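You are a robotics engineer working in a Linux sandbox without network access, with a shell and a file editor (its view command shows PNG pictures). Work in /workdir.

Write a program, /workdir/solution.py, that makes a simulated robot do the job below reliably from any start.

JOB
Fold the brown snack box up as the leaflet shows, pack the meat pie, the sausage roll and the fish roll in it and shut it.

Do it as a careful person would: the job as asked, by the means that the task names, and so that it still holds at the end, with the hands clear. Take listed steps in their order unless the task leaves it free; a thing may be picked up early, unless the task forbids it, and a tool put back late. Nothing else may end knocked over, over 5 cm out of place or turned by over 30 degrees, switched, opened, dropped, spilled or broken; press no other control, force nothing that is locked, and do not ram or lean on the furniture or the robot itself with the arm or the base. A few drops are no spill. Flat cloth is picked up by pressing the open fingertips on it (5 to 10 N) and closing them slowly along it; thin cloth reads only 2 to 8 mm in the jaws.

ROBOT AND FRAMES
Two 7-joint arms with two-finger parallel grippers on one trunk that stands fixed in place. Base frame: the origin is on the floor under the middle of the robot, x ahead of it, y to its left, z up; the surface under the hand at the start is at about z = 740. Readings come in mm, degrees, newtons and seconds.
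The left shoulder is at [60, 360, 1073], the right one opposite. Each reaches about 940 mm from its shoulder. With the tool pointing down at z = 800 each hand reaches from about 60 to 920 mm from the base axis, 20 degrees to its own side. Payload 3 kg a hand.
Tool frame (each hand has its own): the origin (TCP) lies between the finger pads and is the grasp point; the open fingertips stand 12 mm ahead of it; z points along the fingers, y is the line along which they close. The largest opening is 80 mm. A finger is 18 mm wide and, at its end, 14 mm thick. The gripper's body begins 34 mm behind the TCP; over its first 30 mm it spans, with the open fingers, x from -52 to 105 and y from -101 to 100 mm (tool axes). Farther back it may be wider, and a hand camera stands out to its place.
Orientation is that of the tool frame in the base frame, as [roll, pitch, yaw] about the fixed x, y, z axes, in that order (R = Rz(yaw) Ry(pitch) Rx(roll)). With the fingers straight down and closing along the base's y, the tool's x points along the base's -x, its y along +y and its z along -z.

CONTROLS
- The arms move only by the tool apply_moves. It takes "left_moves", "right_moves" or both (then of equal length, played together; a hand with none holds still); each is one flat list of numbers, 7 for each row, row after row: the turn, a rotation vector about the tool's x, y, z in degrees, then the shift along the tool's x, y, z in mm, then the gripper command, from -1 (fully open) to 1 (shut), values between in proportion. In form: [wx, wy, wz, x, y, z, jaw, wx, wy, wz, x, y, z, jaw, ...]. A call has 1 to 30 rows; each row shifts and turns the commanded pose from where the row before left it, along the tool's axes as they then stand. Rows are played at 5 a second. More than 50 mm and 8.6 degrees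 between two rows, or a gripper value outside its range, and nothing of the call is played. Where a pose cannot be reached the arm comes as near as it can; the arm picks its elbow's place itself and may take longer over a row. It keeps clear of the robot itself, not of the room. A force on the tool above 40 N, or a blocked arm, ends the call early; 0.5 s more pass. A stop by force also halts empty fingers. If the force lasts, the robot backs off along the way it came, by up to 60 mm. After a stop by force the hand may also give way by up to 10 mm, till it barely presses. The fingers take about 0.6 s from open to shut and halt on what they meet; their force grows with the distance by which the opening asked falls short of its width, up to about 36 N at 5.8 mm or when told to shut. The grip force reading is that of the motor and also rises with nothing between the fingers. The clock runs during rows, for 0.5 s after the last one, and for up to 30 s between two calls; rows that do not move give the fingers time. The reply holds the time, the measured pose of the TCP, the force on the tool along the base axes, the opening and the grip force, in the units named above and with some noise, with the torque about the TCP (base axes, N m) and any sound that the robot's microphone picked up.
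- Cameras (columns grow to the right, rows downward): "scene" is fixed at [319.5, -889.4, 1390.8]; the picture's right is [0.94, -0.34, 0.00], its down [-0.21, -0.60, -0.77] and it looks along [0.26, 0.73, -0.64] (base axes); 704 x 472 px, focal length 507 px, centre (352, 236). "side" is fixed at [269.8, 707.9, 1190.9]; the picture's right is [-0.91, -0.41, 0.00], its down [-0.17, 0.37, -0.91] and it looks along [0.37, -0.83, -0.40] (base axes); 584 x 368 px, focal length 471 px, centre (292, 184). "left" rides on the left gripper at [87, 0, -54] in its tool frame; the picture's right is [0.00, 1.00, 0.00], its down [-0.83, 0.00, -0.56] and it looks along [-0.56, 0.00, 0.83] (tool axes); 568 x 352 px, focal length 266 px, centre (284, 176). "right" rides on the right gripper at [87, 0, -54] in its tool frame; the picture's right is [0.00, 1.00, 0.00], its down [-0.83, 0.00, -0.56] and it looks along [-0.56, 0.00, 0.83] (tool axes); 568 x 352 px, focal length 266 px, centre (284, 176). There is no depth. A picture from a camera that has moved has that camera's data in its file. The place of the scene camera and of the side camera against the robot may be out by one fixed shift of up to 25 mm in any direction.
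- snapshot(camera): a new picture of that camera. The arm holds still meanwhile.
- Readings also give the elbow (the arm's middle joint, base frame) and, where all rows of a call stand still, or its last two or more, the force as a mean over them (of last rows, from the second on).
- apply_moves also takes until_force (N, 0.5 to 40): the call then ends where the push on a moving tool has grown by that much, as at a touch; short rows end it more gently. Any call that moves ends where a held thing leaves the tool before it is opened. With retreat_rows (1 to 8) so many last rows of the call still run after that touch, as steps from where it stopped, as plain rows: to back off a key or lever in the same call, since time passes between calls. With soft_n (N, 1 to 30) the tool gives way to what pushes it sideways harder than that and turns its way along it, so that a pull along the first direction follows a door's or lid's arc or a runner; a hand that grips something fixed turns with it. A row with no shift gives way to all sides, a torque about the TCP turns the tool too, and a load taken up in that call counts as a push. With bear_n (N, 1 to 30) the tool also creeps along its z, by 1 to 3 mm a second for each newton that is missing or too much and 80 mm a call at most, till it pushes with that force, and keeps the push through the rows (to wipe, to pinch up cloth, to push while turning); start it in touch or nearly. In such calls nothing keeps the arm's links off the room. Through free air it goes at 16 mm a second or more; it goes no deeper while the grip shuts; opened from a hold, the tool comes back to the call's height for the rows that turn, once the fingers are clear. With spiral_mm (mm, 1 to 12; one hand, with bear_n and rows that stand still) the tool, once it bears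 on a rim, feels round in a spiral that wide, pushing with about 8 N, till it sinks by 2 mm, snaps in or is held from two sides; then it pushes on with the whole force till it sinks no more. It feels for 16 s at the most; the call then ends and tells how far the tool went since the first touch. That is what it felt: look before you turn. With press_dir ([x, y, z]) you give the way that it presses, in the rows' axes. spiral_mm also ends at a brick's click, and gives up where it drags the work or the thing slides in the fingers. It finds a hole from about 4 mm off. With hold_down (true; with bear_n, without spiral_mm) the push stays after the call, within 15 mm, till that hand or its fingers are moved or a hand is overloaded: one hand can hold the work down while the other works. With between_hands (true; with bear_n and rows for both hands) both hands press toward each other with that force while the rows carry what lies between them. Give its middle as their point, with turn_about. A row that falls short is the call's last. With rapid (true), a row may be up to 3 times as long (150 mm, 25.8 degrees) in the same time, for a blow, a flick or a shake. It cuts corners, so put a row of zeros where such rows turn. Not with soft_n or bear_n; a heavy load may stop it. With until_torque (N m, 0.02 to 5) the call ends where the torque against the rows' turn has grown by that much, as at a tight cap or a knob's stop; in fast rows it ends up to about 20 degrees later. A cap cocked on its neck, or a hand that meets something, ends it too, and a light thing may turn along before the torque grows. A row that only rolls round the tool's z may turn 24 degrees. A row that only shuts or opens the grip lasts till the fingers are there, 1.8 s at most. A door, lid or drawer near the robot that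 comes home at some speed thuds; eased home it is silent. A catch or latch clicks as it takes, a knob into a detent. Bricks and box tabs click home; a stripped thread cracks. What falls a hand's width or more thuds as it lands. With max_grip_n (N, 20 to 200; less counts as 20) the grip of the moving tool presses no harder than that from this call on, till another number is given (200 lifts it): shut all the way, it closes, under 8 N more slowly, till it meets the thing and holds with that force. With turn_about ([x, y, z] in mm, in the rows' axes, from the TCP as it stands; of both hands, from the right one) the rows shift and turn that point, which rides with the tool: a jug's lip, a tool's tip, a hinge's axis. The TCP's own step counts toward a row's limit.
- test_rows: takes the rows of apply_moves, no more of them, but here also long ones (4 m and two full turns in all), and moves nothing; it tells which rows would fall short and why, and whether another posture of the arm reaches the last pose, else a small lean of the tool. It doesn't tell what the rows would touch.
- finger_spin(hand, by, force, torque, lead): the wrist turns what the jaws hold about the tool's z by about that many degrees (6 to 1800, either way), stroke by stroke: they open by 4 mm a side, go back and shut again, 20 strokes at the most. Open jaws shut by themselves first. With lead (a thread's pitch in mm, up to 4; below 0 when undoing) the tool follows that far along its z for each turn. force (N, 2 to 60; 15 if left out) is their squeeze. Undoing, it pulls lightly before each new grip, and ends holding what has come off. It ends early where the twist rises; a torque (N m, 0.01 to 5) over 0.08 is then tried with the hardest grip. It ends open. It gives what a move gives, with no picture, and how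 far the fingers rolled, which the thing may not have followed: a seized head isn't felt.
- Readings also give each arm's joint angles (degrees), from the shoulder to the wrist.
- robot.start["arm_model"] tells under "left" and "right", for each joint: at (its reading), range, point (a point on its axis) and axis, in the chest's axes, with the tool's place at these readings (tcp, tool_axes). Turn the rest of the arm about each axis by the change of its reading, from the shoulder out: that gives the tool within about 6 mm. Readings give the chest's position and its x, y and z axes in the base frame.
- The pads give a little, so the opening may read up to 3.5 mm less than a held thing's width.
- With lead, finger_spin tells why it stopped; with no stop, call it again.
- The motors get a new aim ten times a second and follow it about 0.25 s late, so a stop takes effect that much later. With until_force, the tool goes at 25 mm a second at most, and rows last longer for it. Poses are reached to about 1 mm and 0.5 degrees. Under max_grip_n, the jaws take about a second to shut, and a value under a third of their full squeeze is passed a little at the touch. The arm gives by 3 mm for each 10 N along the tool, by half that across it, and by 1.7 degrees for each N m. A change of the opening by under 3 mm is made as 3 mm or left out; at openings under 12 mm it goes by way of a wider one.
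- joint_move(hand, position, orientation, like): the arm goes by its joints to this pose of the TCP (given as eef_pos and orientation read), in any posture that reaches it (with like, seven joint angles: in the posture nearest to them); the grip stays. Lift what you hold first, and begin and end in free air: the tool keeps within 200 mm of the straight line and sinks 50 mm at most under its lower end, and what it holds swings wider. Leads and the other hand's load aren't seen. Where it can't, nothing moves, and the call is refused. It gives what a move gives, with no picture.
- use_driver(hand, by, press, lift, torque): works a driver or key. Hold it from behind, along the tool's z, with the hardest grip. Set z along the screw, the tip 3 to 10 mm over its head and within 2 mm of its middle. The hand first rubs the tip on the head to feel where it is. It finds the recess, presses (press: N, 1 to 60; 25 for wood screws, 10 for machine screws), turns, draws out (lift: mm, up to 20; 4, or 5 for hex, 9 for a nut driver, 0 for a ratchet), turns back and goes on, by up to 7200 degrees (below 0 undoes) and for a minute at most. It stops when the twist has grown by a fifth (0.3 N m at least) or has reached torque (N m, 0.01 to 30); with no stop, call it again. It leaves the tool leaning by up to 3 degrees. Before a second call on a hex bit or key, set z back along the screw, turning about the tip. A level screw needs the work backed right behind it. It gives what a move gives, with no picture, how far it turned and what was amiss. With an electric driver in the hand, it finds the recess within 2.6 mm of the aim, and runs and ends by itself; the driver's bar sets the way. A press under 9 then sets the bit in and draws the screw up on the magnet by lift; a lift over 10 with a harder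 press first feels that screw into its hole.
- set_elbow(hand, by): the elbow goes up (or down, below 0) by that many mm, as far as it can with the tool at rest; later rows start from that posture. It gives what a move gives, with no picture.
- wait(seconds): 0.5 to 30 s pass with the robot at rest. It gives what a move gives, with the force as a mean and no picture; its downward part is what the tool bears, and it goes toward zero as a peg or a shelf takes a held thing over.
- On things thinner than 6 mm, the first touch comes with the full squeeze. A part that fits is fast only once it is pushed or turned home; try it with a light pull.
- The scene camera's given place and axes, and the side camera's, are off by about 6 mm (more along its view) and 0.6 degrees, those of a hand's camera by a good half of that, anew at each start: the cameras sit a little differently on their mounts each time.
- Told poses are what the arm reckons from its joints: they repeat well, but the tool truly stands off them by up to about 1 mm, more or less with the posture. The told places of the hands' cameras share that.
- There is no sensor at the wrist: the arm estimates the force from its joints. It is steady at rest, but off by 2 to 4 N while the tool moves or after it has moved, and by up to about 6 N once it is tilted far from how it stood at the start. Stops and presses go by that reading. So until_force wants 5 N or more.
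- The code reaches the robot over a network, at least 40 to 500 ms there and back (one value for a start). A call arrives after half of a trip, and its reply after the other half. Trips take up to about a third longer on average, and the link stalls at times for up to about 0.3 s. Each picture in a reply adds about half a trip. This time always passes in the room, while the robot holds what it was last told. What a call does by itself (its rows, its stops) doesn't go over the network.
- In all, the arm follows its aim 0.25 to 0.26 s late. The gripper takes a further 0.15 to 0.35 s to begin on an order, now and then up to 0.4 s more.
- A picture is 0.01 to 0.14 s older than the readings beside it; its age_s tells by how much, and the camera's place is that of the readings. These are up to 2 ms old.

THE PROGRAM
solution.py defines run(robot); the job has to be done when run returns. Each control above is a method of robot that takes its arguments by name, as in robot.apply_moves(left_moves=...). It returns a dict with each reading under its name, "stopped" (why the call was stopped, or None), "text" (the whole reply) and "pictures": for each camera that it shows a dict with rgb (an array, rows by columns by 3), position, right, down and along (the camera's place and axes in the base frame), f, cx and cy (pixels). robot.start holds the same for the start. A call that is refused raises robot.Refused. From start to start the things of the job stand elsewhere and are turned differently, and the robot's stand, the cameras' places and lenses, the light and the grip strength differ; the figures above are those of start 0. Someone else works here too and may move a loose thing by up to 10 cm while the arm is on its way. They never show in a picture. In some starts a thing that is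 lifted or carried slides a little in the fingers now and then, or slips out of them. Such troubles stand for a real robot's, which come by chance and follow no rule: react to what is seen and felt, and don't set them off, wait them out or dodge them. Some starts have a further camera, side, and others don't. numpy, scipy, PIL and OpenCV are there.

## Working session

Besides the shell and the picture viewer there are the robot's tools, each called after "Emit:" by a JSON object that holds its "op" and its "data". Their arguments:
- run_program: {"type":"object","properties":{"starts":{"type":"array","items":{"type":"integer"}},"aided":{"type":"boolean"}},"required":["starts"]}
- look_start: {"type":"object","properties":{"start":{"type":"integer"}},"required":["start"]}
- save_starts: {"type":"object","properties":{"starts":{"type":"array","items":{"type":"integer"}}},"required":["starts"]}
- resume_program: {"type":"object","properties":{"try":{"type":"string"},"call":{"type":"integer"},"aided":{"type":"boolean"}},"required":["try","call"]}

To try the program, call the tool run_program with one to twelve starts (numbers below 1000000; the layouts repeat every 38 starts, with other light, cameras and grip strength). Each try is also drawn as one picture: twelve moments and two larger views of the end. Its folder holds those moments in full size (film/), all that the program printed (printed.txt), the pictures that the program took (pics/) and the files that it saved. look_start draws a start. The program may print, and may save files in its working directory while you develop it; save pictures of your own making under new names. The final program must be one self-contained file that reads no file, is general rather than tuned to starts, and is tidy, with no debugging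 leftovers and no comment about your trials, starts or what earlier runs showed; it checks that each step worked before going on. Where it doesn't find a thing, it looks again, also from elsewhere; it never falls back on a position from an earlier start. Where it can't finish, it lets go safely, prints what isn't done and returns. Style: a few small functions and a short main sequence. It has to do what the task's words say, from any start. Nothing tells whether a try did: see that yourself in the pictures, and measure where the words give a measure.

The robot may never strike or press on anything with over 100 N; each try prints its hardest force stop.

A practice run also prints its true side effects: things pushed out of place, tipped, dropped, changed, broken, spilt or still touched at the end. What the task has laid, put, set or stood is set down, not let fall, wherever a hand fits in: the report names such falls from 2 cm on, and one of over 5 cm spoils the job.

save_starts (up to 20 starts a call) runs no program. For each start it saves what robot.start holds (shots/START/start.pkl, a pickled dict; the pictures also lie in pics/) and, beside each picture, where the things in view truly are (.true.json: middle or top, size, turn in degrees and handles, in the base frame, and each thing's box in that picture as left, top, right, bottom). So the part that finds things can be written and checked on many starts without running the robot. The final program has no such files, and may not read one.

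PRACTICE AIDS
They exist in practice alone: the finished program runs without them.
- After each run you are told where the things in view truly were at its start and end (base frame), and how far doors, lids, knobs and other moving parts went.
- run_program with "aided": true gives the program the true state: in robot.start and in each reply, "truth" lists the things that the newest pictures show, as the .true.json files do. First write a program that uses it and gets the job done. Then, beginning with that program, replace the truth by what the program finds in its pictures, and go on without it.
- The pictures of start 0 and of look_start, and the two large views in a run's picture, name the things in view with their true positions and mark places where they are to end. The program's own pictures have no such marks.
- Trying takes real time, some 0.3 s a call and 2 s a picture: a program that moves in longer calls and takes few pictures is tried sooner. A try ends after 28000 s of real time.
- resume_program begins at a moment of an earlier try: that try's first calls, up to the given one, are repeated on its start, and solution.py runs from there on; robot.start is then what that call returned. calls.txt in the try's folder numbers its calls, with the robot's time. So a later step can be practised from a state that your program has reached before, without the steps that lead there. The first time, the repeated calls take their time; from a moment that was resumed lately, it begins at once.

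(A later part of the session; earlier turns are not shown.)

Emit:
{"op": "run_program", "data": {"starts": [0], "aided": true}}

```text
start 0: the program ran to its end; ended at 18 s after 18 calls; force stops 0; side effects: none; picture: runs/003_start0/film.png
truly, at the start (base frame, mm): brown snack box middle [600.0, -181.0, 741.0], turned 175.0 degrees; meat pie middle [554.0, 151.0, 753.0], turned 83.0 degrees; brown snack box inside top [600.0, -183.0, 743.0], turned 175.0 degrees; sausage roll middle [784.0, 65.0, 753.0], turned 99.0 degrees; fish roll middle [585.0, 277.0, 752.0], turned -7.0 degrees; brown snack box back wall middle [591.0, -304.0, 741.0], turned to -0.0 degrees (shut 90.0, open 0.0); brown snack box right back ear middle [473.0, -294.0, 741.0], turned to 0.0 degrees (shut 90.0, open 0.0); brown snack box lid middle [581.0, -421.0, 741.0], turned to 0.0 degrees (shut 90.0, open 0.0); brown snack box right lid wing middle [473.0, -416.0, 741.0], turned to 0.0 degrees (shut 90.0, open 0.0); brown snack box right side middle [483.0, -171.0, 741.0], turned to 0.0 degrees (shut 90.0, open 0.0); brown snack box left back ear middle [708.0, -312.0, 741.0], turned to 0.0 degrees (shut 90.0, open 0.0); brown snack box left lid wing middle [689.0, -433.0, 741.0], turned to 0.0 degrees (shut 90.0, open 0.0); brown snack box left side middle [718.0, -190.0, 741.0], turned to 0.0 degrees (shut 90.0, open 0.0); brown snack box lid flap middle [572.0, -534.0, 741.0], turned to 0.0 degrees (shut 90.0, open 0.0); brown snack box front wall middle [610.0, -58.0, 741.0], turned to -0.0 degrees (shut 90.0, open 0.0); brown snack box right front ear middle [493.0, -49.0, 741.0], turned to -0.0 degrees (shut 90.0, open 0.0)
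truly, at the end (base frame, mm): brown snack box middle [600.0, -181.0, 741.0], turned 175.0 degrees; meat pie middle [554.0, 151.0, 753.0], turned 83.0 degrees; brown snack box inside top [600.0, -183.0, 743.0], turned 175.0 degrees; sausage roll middle [784.0, 65.0, 753.0], turned 99.0 degrees; fish roll middle [585.0, 277.0, 752.0], turned -7.0 degrees; brown snack box left lid wing middle [689.0, -433.0, 741.0], turned to 0.0 degrees (shut 90.0, open 0.0); brown snack box lid middle [581.0, -421.0, 741.0], turned to 0.0 degrees (shut 90.0, open 0.0); brown snack box lid flap middle [572.0, -534.0, 741.0], turned to 0.0 degrees (shut 90.0, open 0.0); brown snack box left back ear middle [708.0, -312.0, 741.0], turned to 0.0 degrees (shut 90.0, open 0.0); brown snack box back wall middle [591.0, -304.0, 741.0], turned to -0.0 degrees (shut 90.0, open 0.0); brown snack box right lid wing middle [473.0, -416.0, 741.0], turned to 0.0 degrees (shut 90.0, open 0.0); brown snack box right back ear middle [473.0, -294.0, 741.0], turned to 0.0 degrees (shut 90.0, open 0.0); brown snack box left side middle [718.0, -190.0, 741.0], turned to 0.0 degrees (shut 90.0, open 0.0); brown snack box right side middle [483.0, -171.0, 741.0], turned to 0.0 degrees (shut 90.0, open 0.0); brown snack box left front ear middle [728.0, -68.0, 741.0], turned to -0.0 degrees (shut 90.0, open 0.0); brown snack box front wall middle [610.0, -58.0, 741.0], turned to -0.0 degrees (shut 90.0, open 0.0)
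truly, parts that move: brown snack box back wall turns from 90 (shut) to 0 (open) degrees: -0 at the start, -0 to -0 on the way, -0 at the end; brown snack box right back ear turns from 90 (shut) to 0 (open) degrees: 0 at the start, 0 to 0 on the way, 0 at the end; brown snack box lid turns from 90 (shut) to 0 (open) degrees: 0 at the start, 0 to 0 on the way, 0 at the end; brown snack box right lid wing turns from 90 (shut) to 0 (open) degrees: 0 at the start, 0 to 0 on the way, 0 at the end; brown snack box right side turns from 90 (shut) to 0 (open) degrees: 0 at the start, 0 to 0 on the way, 0 at the end; brown snack box left back ear turns from 90 (shut) to 0 (open) degrees: 0 at the start, 0 to 0 on the way, 0 at the end; brown snack box left lid wing turns from 90 (shut) to 0 (open) degrees: 0 at the start, 0 to 0 on the way, 0 at the end; brown snack box left side turns from 90 (shut) to 0 (open) degrees: 0 at the start, 0 to 0 on the way, 0 at the end
, 'yaw': 99.0, 'tilt': 0, 'foot_top_z': [740.0, 767.0]}
{'name': 'fish roll', 'centre': [585.0, 277.0, 752.0], 'size': [115.0, 30.0, 25.0], 'yaw': -7.0, 'tilt': 0, 'foot_top_z': [740.0, 765.0]}
{'name': 'brown snack box left lid wing', 'centre': [689.0, -433.0, 741.0], 'handles': [[704.0, -447.0, 741.0]], 'moves': 'turns', 'axis': [-0.08, -1.0, 0.0], 'pivot': [668.0, -428.0, 741.0], 'now': 0.0, 'shut_open': [90.0, 0.0]}
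{'name': 'brown snack box lid', 'centre': [581.0, -421.0, 741.0], 'moves': 'turns', 'axis': [-1.0, 0.08, 0.0], 'pivot': [589.0, -330.0, 741.0], 'now': 0.0, 'shut_open': [90.0, 0.0]}
{'name': 'brown snack box lid flap', 'centre': [572.0, -534.0, 741.0], 'handles': [[571.0, -549.0, 741.0]], 'moves': 'turns', 'axis': [-1.0, 0.08, 0.0], 'pivot': [574.0, -512.0, 741.0], 'now': 0.0, 'shut_open': [90.0, 0.0]}
{'name': 'brown snack box left back ear', 'centre': [708.0, -312.0, 741.0], 'handles': [[696.0, -334.0, 741.0]], 'moves': 'turns', 'axis': [-1.0, 0.08, 0.0], 'pivot': [711.0, -283.0, 741.0], 'now': 0.0, 'shut_open': [90.0, 0.0]}
{'name': 'brown snack box back wall', 'centre': [591.0, -304.0, 741.0], 'moves': 'turns', 'axis': [-1.0, 0.08, 0.0], 'pivot': [593.0, -277.0, 741.0], 'now': -0.0, 'shut_open': [90.0, 0.0]}
{'name': 'brown snack box right lid wing', 'centre': [473.0, -416.0, 741.0], 'handles': [[456.0, -427.0, 741.0]], 'moves': 'turns', 'axis': [0.08, 1.0, 0.0], 'pivot': [495.0, -415.0, 741.0], 'now': 0.0, 'shut_open': [90.0, 0.0]}
{'name': 'brown snack box right back ear', 'centre': [473.0, -294.0, 741.0], 'handles': [[476.0, -317.0, 741.0]], 'moves': 'turns', 'axis': [-1.0, 0.08, 0.0], 'pivot': [475.0, -264.0, 741.0], 'now': 0.0, 'shut_open': [90.0, 0.0]}
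{'name': 'brown snack box left side', 'centre': [718.0, -190.0, 741.0], 'moves': 'turns', 'axis': [-0.08, -1.0, 0.0], 'pivot': [692.0, -188.0, 741.0], 'now': 0.0, 'shut_open': [90.0, 0.0]}
{'name': 'brown snack box right side', 'centre': [483.0, -171.0, 741.0], 'moves': 'turns', 'axis': [0.08, 1.0, 0.0], 'pivot': [509.0, -174.0, 741.0], 'now': 0.0, 'shut_open': [90.0, 0.0]}
{'name': 'brown snack box left front ear', 'centre': [728.0, -68.0, 741.0], 'handles': [[719.0, -45.0, 741.0]], 'moves': 'turns', 'axis': [1.0, -0.08, 0.0], 'pivot': [726.0, -97.0, 741.0], 'now': -0.0, 'shut_open': [90.0, 0.0]}
{'name': 'brown snack box front wall', 'centre': [610.0, -58.0, 741.0], 'moves': 'turns', 'axis': [1.0, -0.08, 0.0], 'pivot': [608.0, -85.0, 741.0], 'now': -0.0, 'shut_open': [90.0, 0.0]}
```

```bash
cd /workdir && ls -R runs/003_start0; cat runs/003_start0/calls.txt; grep -v "^{'name" runs/003_start0/printed.txt | head -80
```

```text
runs/003_start0:
calls.txt
film
film.png
pics
printed.txt
solution.py

runs/003_start0/film:
00_0s.png
01_0s.png
02_6s.png
03_6s.png
04_6s.png
05_12s.png
06_12s.png
07_18s.png
08_18s.png
09_18s.png
10_18s.png
11_18s.png

runs/003_start0/pics:
000_left.json
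000_left.png
000_right.json
000_right.png
000_scene.json
000_scene.png
000_side.json
000_side.png
002_right.json
002_right.png
004_right.json
004_right.png
007_right.json
007_right.png
009_right.json
009_right.png
011_right.json
011_right.png
014_right.json
014_right.png
016_right.json
016_right.png
018_right.json
018_right.png
021_right.json
021_right.png
1 2.2 s apply_moves
2 2.3 s snapshot
3 4.2 s apply_moves
4 4.3 s snapshot
5 5.5 s apply_moves
6 5.7 s snapshot
7 7.7 s apply_moves
8 7.8 s snapshot
9 9.8 s apply_moves
10 9.9 s snapshot
11 12.0 s apply_moves
12 12.1 s snapshot
13 14.2 s apply_moves
14 14.3 s snapshot
15 16.2 s apply_moves
16 16.3 s snapshot
17 18.0 s apply_moves
18 18.1 s snapshot
clock: 2.2
left_eef_pos: [580.8, 276.8, 1081.5]
left_orientation: [180.0, 0.1, -180.0]
left_force: [2.9, -0.5, -0.6]
left_wrist_torque: [0.14, 0.27, -0.07]
left_opening: 79.9
left_finger_force: 0.1
left_joint angles: [4.1, -3.9, 4.8, 121.6, 0.4, 62.3, 8.7]
left_elbow: [119.8, 348.9, 1394.0]
right_eef_pos: [787.5, -289.5, 1035.0]
right_orientation: [-179.9, 19.8, 180.0]
right_force: [-0.5, 0.2, -2.1]
right_wrist_torque: [-0.05, -0.14, -0.04]
right_opening: 79.9
right_finger_force: 0.1
right_joint angles: [3.9, 24.5, 2.2, 96.3, -4.5, 39.6, 8.7]
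right_elbow: [265.0, -342.8, 1326.0]
right joints allow a turn about the tool's z of: [140.0, -240.0]
chest position: [0.1, 0.0, 1073.1]
chest axes: [[1.0, 0.0001, -0.0001], [-0.0001, 1.0, 0.0], [0.0001, 0.0, 1.0]] []
target [ 787.19096977 -290.         1035.53642944]
taken ['stopped', 'text', 'taken', 'truth', 'pictures']
clock: 4.2
left_eef_pos: [580.8, 276.6, 1081.7]
left_orientation: [180.0, 0.1, -180.0]
left_force: [2.5, -1.2, 0.6]
left_wrist_torque: [0.14, 0.3, -0.02]
left_opening: 79.9
left_finger_force: 0.0
left_joint angles: [4.1, -3.9, 4.8, 121.6, 0.4, 62.3, 8.7]
left_elbow: [119.8, 348.9, 1394.0]
right_eef_pos: [924.6, -384.2, 1017.1]
right_orientation: [179.7, 20.1, 180.0]
right_force: [1.1, -0.7, -0.8]
right_wrist_torque: [0.1, 0.09, 0.08]
right_opening: 79.9
right_finger_force: 0.0
right_joint angles: [-2.4, 65.5, 2.2, 29.0, -1.2, 65.4, -1.6]
right_elbow: [381.9, -370.1, 1129.0]
right hand out of reach, approached as far as the arm can: row 5 (row 5: the arm is stretched; short by 11.0 mm and 0.0 degrees)
right joints allow a turn about the tool's z of: [120.0, -210.0]
chest position: [0.0, -0.1, 1073.1]
chest axes: [[1.0, -0.0001, -0.0001], [0.0001, 1.0, 0.0001], [0.0001, -0.0001, 1.0]] []
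target [ 934.50456603 -390.         1015.0426621 ]
taken ['stopped', 'text', 'taken', 'truth', 'pictures']
clock: 5.5
left_eef_pos: [580.7, 276.8, 1081.6]
left_orientation: [180.0, 0.1, -180.0]
left_force: [1.9, -0.5, 0.4]
left_wrist_torque: [0.12, 0.28, -0.07]
left_opening: 79.9
left_finger_force: 0.0
left_joint angles: [4.1, -3.9, 4.8, 121.6, 0.4, 62.3, 8.8]
left_elbow: [119.8, 348.9, 1394.0]
right_eef_pos: [925.5, -325.6, 1015.6]
right_orientation: [-179.7, 20.4, -179.7]
right_force: [1.3, 1.7, -2.0]
right_wrist_torque: [-0.17, 0.13, -0.11]
right_opening: 79.9
right_finger_force: 0.0
right_joint angles: [2.2, 66.7, 0.9, 27.2, -2.0, 65.8, 2.7]
right_elbow: [382.9, -346.0, 1122.1]
right hand out of reach, approached as far as the arm can: row 2 (row 2: the arm is stretched; short by 20.0 mm and 0.0 degrees)
right joints allow a turn about the tool's z of: [120.0, -210.0]
chest position: [-0.1, 0.0, 1073.1]
chest axes: [[1.0, 0.0002, 0.0], [-0.0002, 1.0, 0.0001], [0.0, -0.0001, 1.0]] []
target [ 934.50456603 -190.         1015.0426621 ]
taken ['stopped', 'text', 'taken', 'truth', 'pictures']
clock: 7.7
left_eef_pos: [580.5, 277.0, 1081.5]
left_orientation: [180.0, 0.1, -180.0]
left_force: [1.3, 1.5, 0.3]
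left_wrist_torque: [-0.15, 0.18, -0.03]
left_opening: 79.9
left_finger_force: 0.0
left_joint angles: [4.1, -3.9, 4.8, 121.6, 0.4, 62.3, 8.7]
left_elbow: [119.8, 348.9, 1394.0]
right_eef_pos: [857.1, -189.4, 912.1]
right_orientation: [179.6, 20.2, 179.7]
right_force: [-0.2, 1.1, 0.0]
```

```bash
cd /workdir && python3 - <<'EOF'
from PIL import Image
d='runs/003_start0/pics/'
for n in ['002','004','007','009','011']:
    im=Image.open(d+n+'_right.png').convert('RGB').rotate(180).resize((1704,1056),Image.LANCZOS); im.save(f'dev/l{n}.png')
for n in ['014','016','018','021']:
    im=Image.open(d+n+'_right.png').convert('RGB').resize((1704,1056),Image.LANCZOS); im.save(f'dev/l{n}.png')
EOF
```

```text
(no output)
```

View /workdir/dev/l002.png

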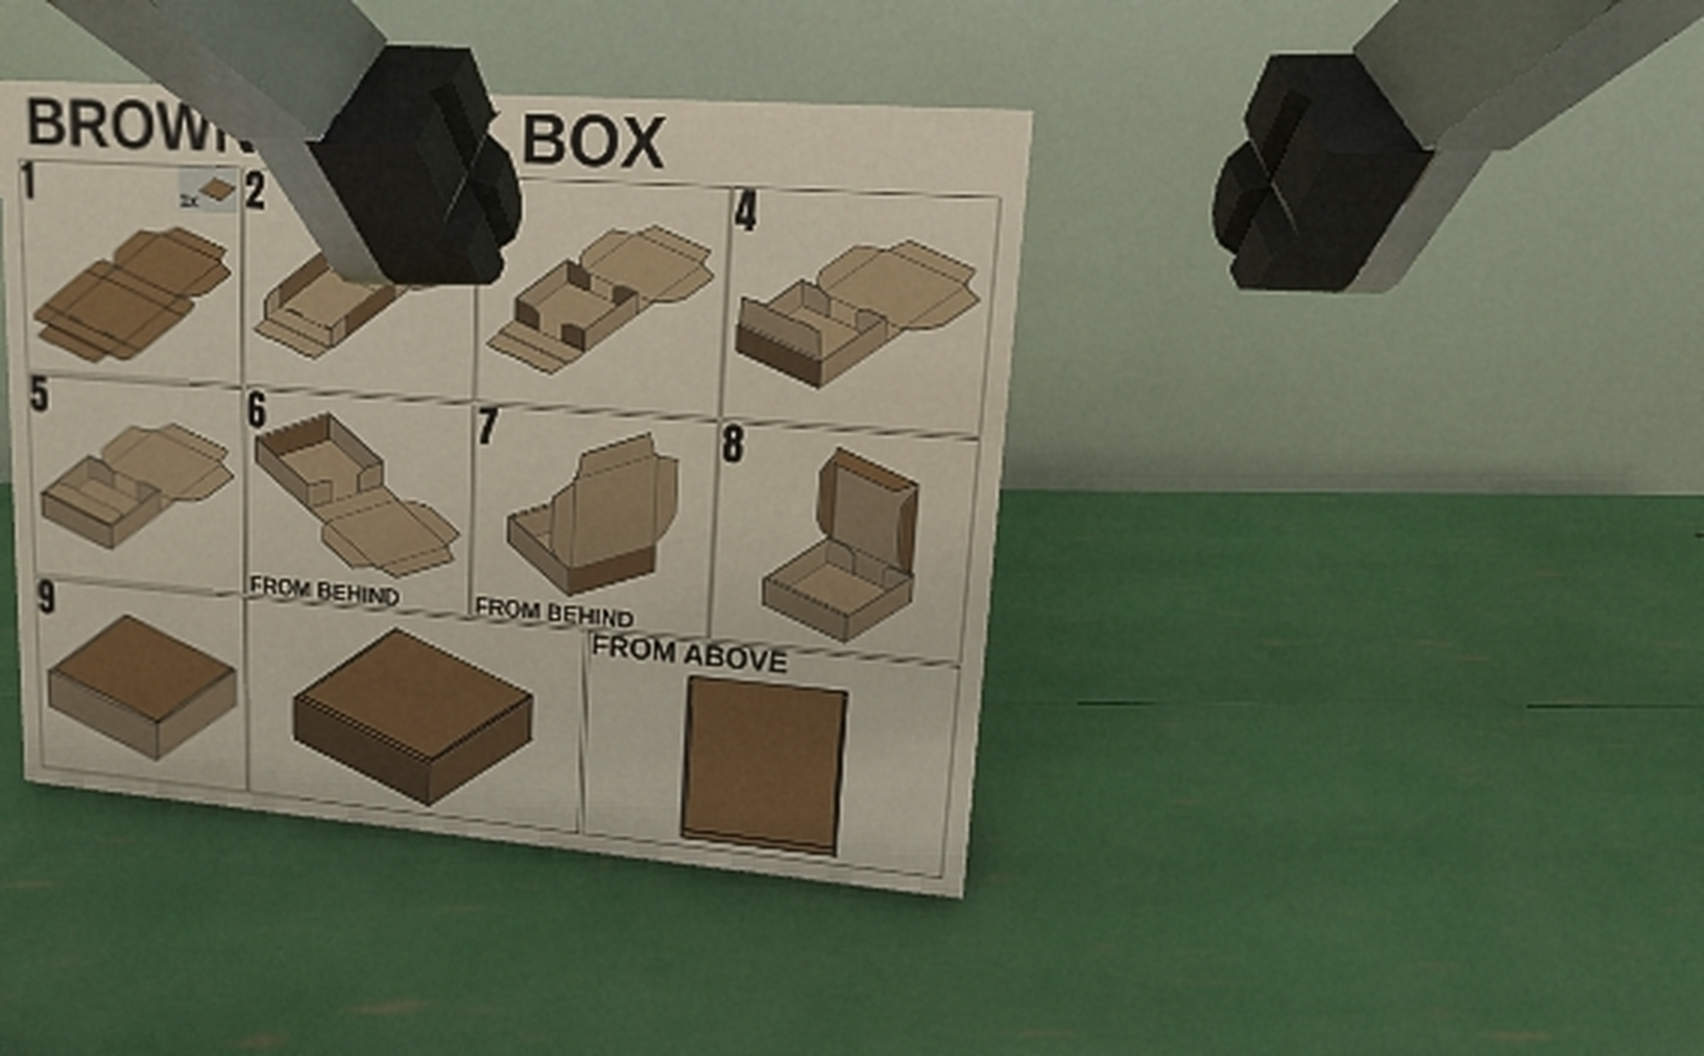

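View /workdir/dev/l009.png

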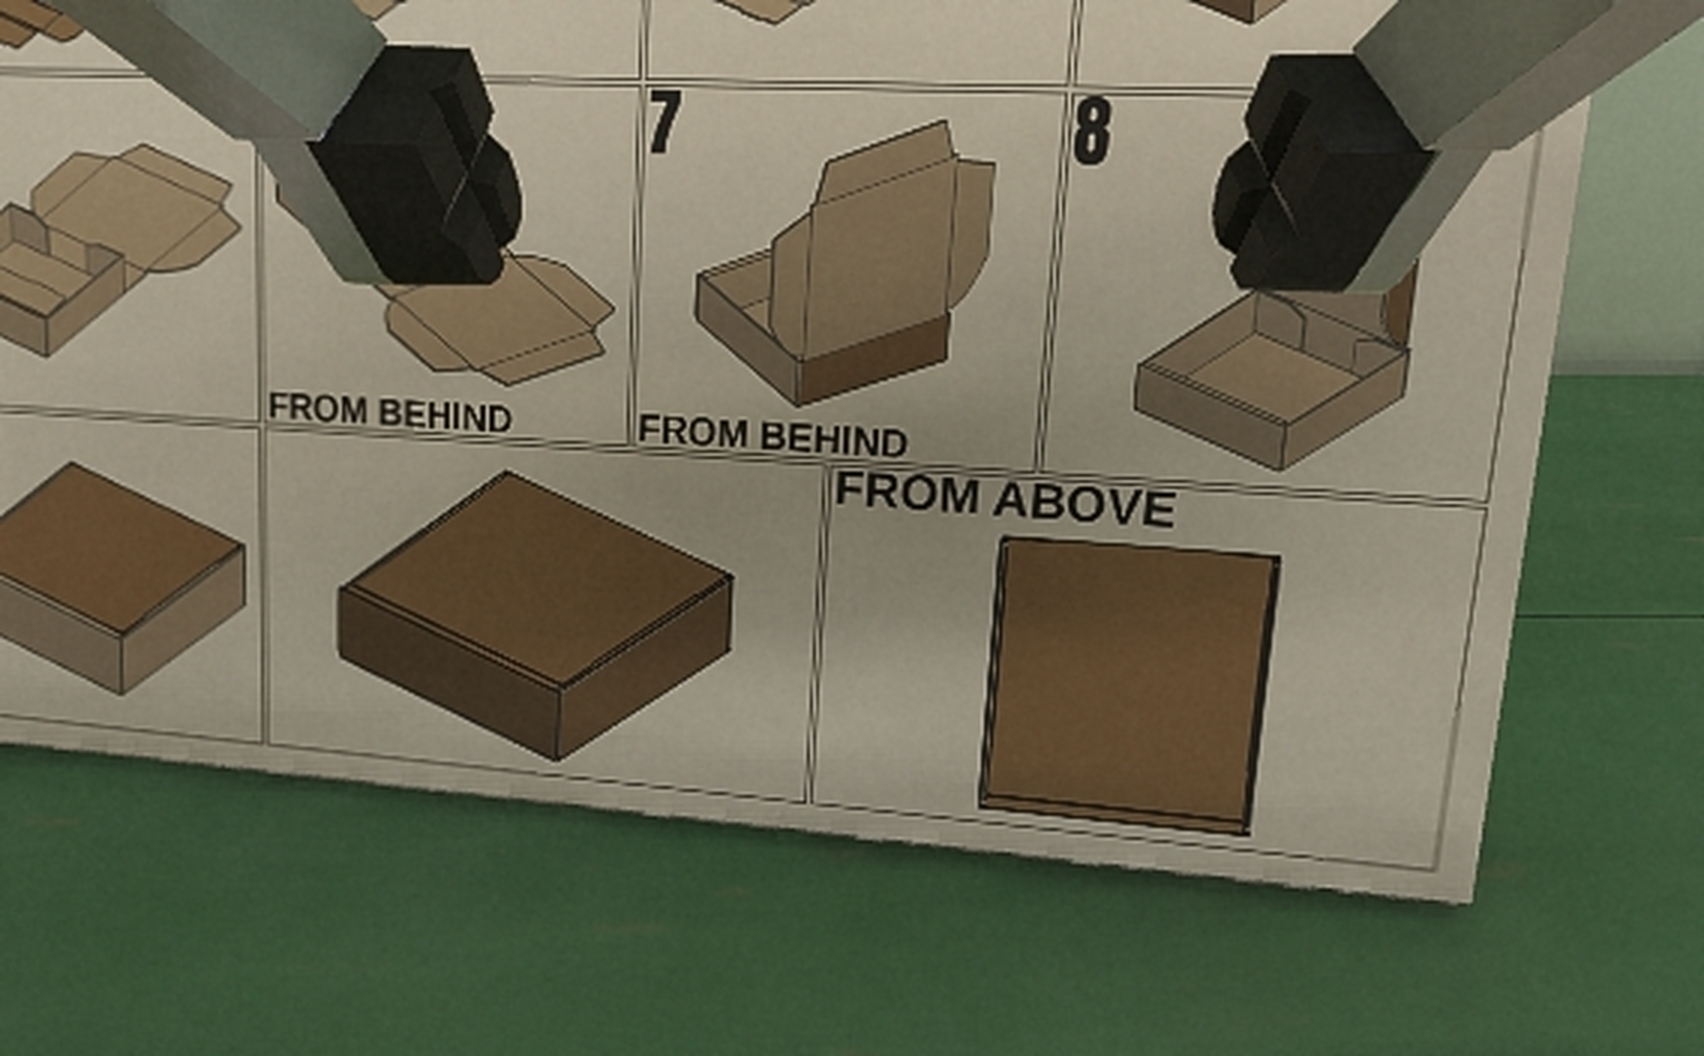

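View /workdir/dev/l014.png

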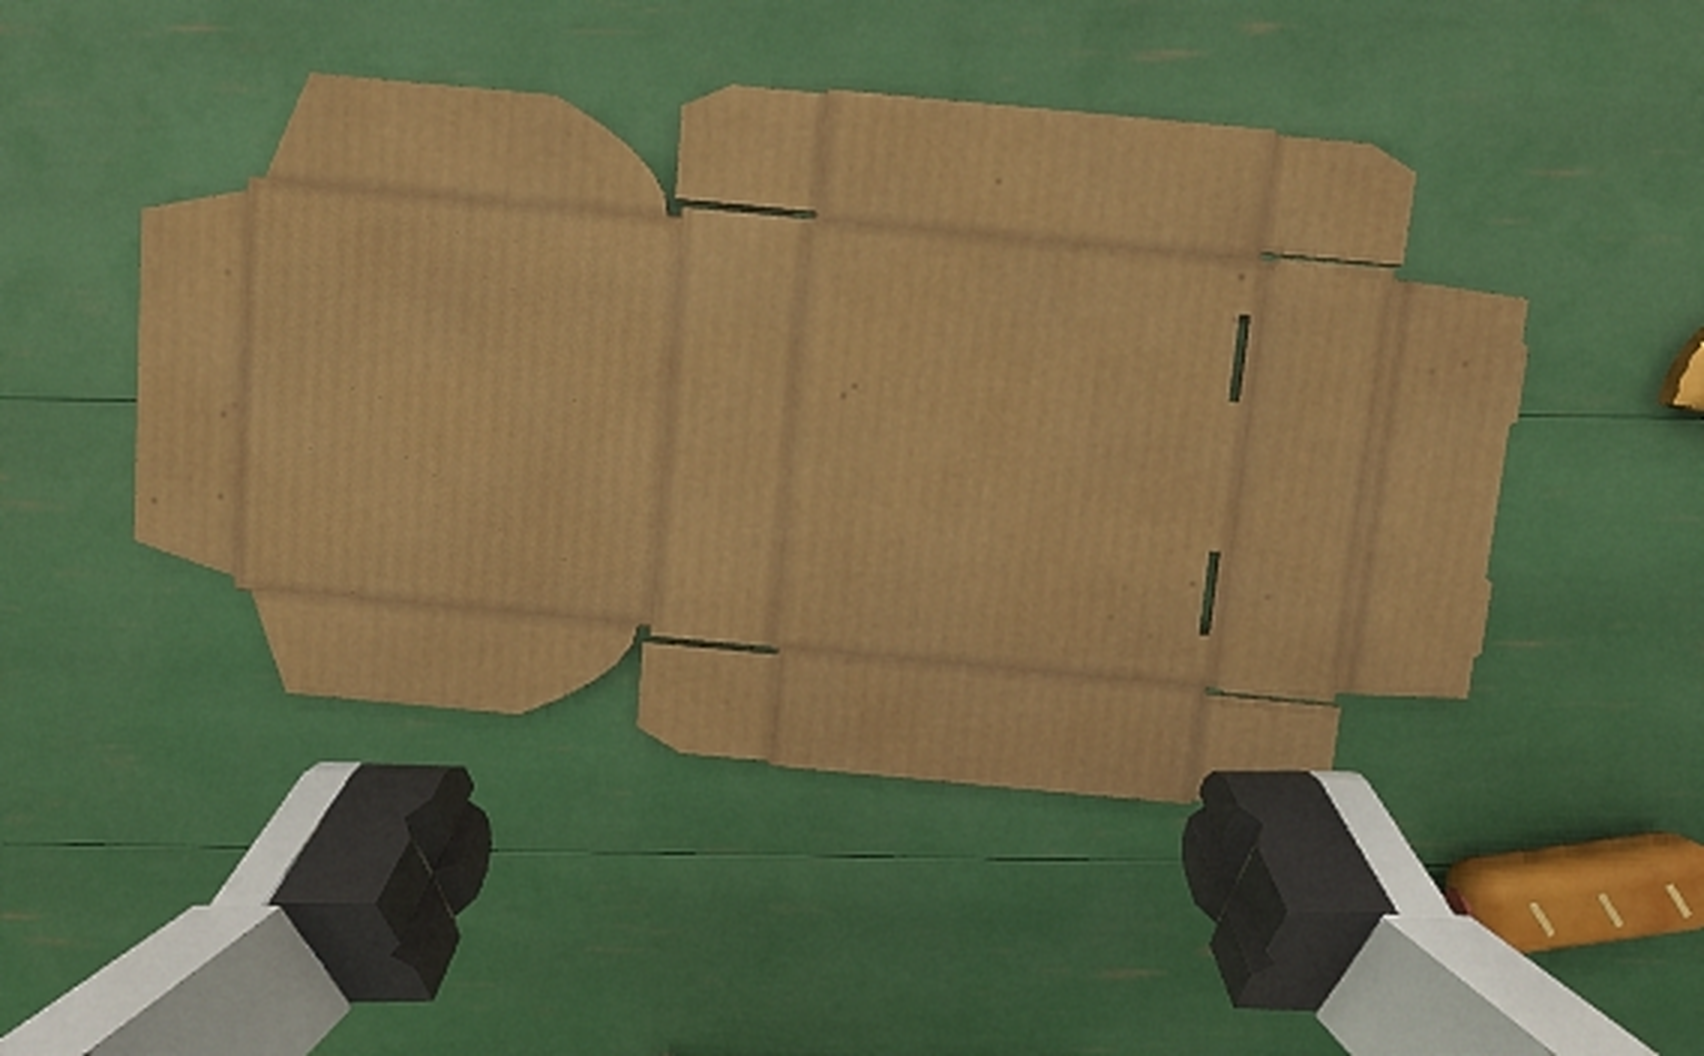

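View /workdir/dev/l016.png

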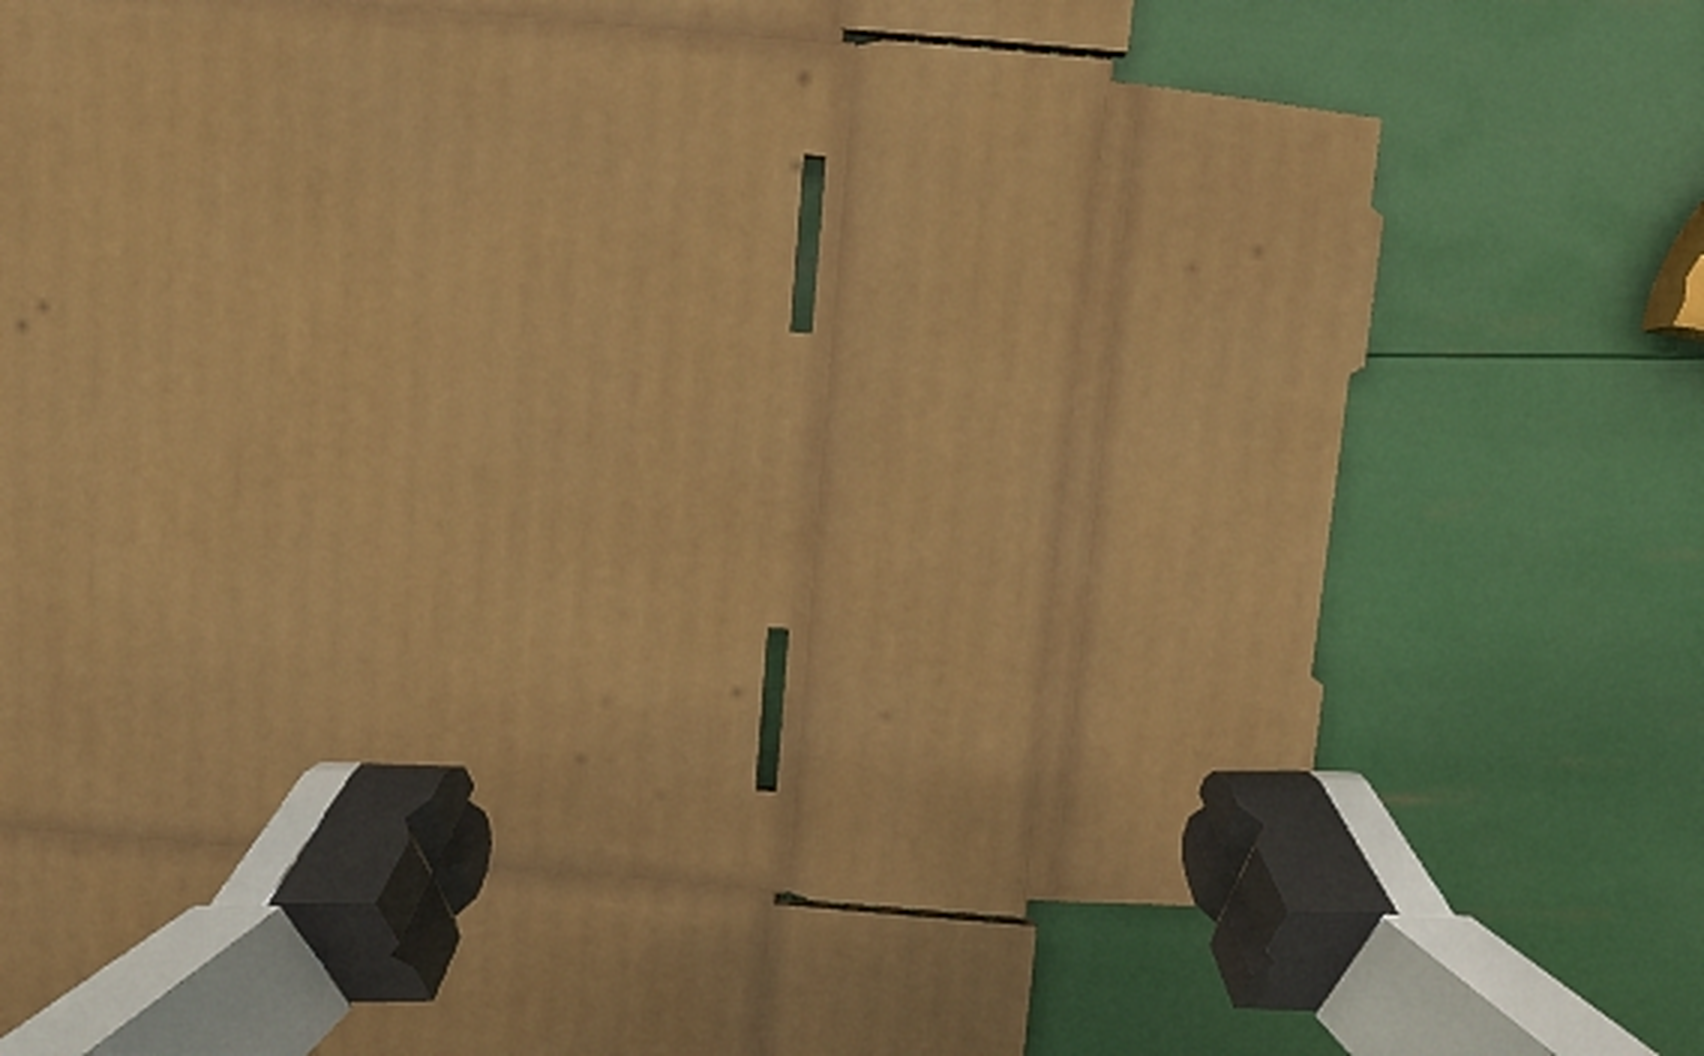

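View /workdir/dev/l007.png

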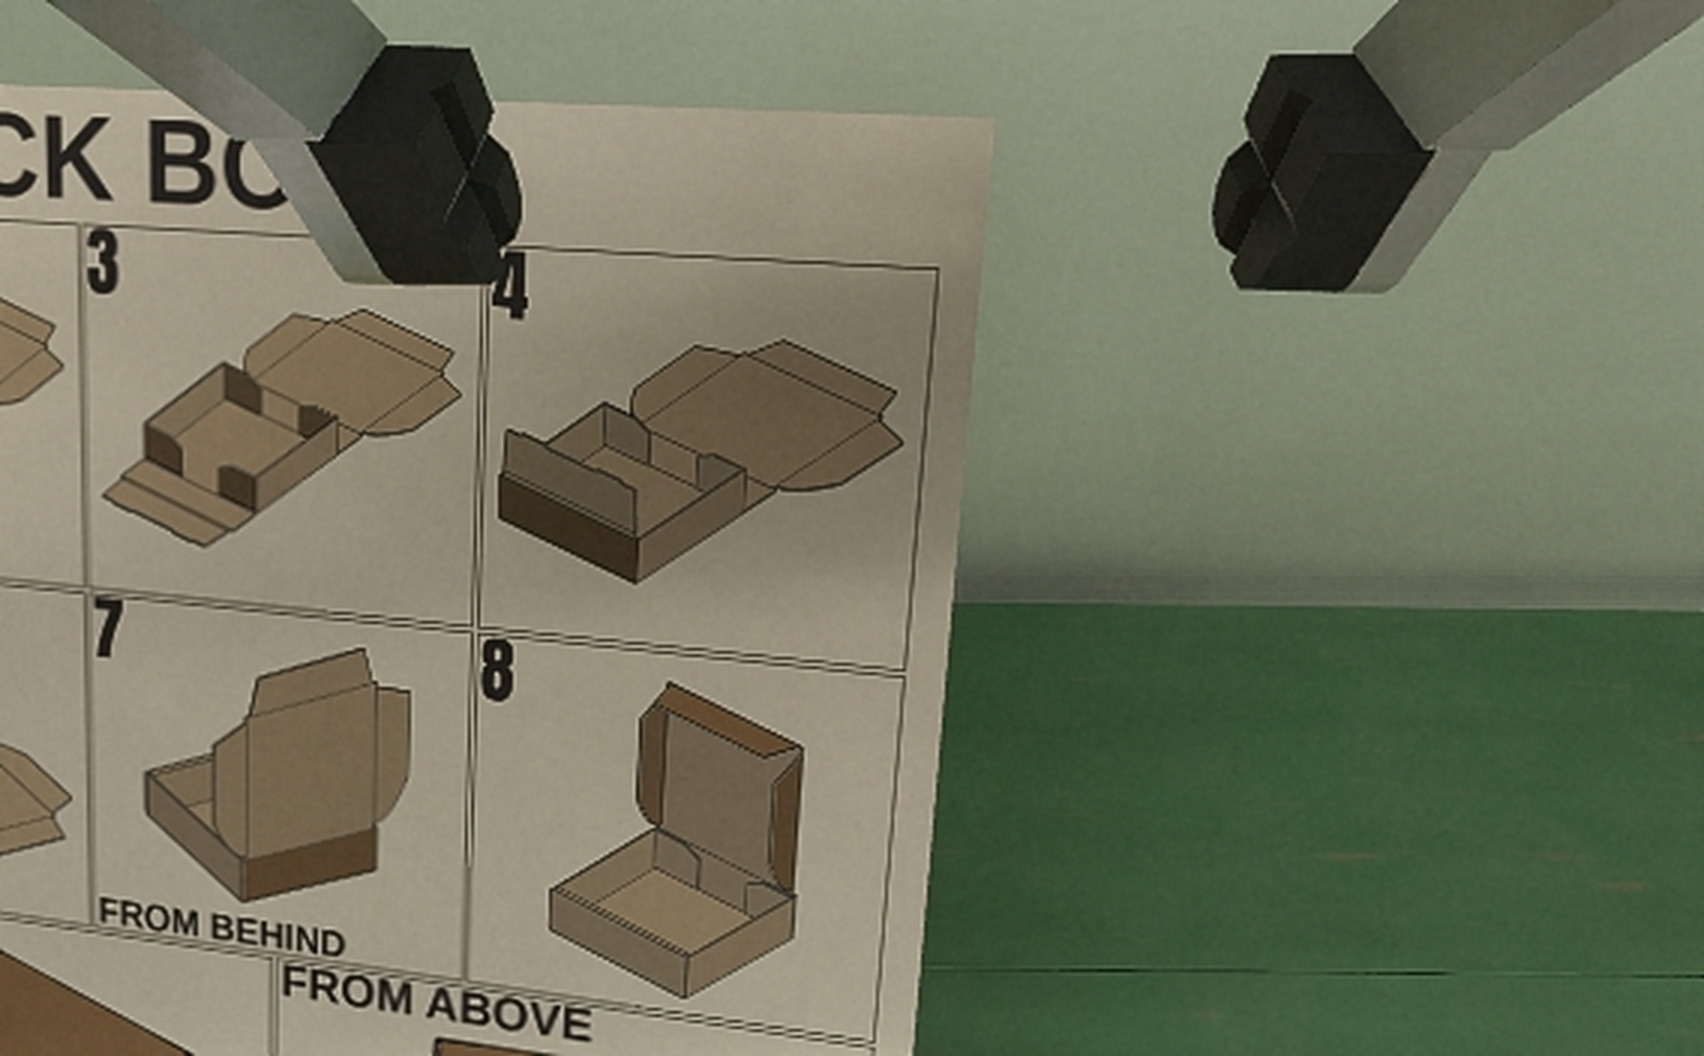

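```bash
cd /workdir && cat > dev/ortho.py <<'EOF'
import json, numpy as np, cv2
from PIL import Image
def load(path):
    c=json.load(open(path+'.json')); c['rgb']=np.array(Image.open(path+'.png').convert('RGB')); return c
def project(c,P):
    d=P-np.array(c['position'])
    z=d@np.array(c['along'])
    return np.stack([c['cx']+c['f']*(d@np.array(c['right']))/z, c['cy']+c['f']*(d@np.array(c['down']))/z],-1)
def ortho(c,centre,th,xr,yr,res,z):
    X,Y=np.meshgrid(np.arange(*xr,res),np.arange(*yr,res),indexing='ij')
    ct,st=np.cos(th),np.sin(th)
    P=np.stack([centre[0]+ct*X-st*Y,centre[1]+st*X+ct*Y,np.full_like(X,z)],-1)
    uv=project(c,P).astype(np.float32)-0.5
    return cv2.remap(c['rgb'],uv[...,0],uv[...,1],cv2.INTER_CUBIC)
if __name__=='__main__':
    for n,yr in (('014',(-400,240)),('016',(-20,240)),('018',(-260,60)),('021',(-400,-100))):
        c=load(f'runs/003_start0/pics/{n}_right')
        res=0.4 if n=='014' else 0.25
        xr=(-160,160)
        im=ortho(c,(600.4,-181),np.radians(-4.5),xr,yr,res,742.8).copy()
        for x in range(-160,160,20):
            r=int((x-xr[0])/res); cv2.line(im,(0,r),(im.shape[1],r),(255,255,255),1) if x%100==0 else cv2.line(im,(0,r),(15,r),(255,255,255),1); cv2.putText(im,str(x),(16,r),0,0.45,(255,255,0))
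        for y in range(yr[0],yr[1],20):
            r=int((y-yr[0])/res); cv2.line(im,(r,0),(r,im.shape[0]),(255,255,255),1) if y%100==0 else cv2.line(im,(r,0),(r,15),(255,255,255),1); cv2.putText(im,str(y),(r,28),0,0.4,(255,255,0))
        Image.fromarray(im).save(f'dev/o{n}.png')
EOF
python3 dev/ortho.py
```

```text
(no output)
```

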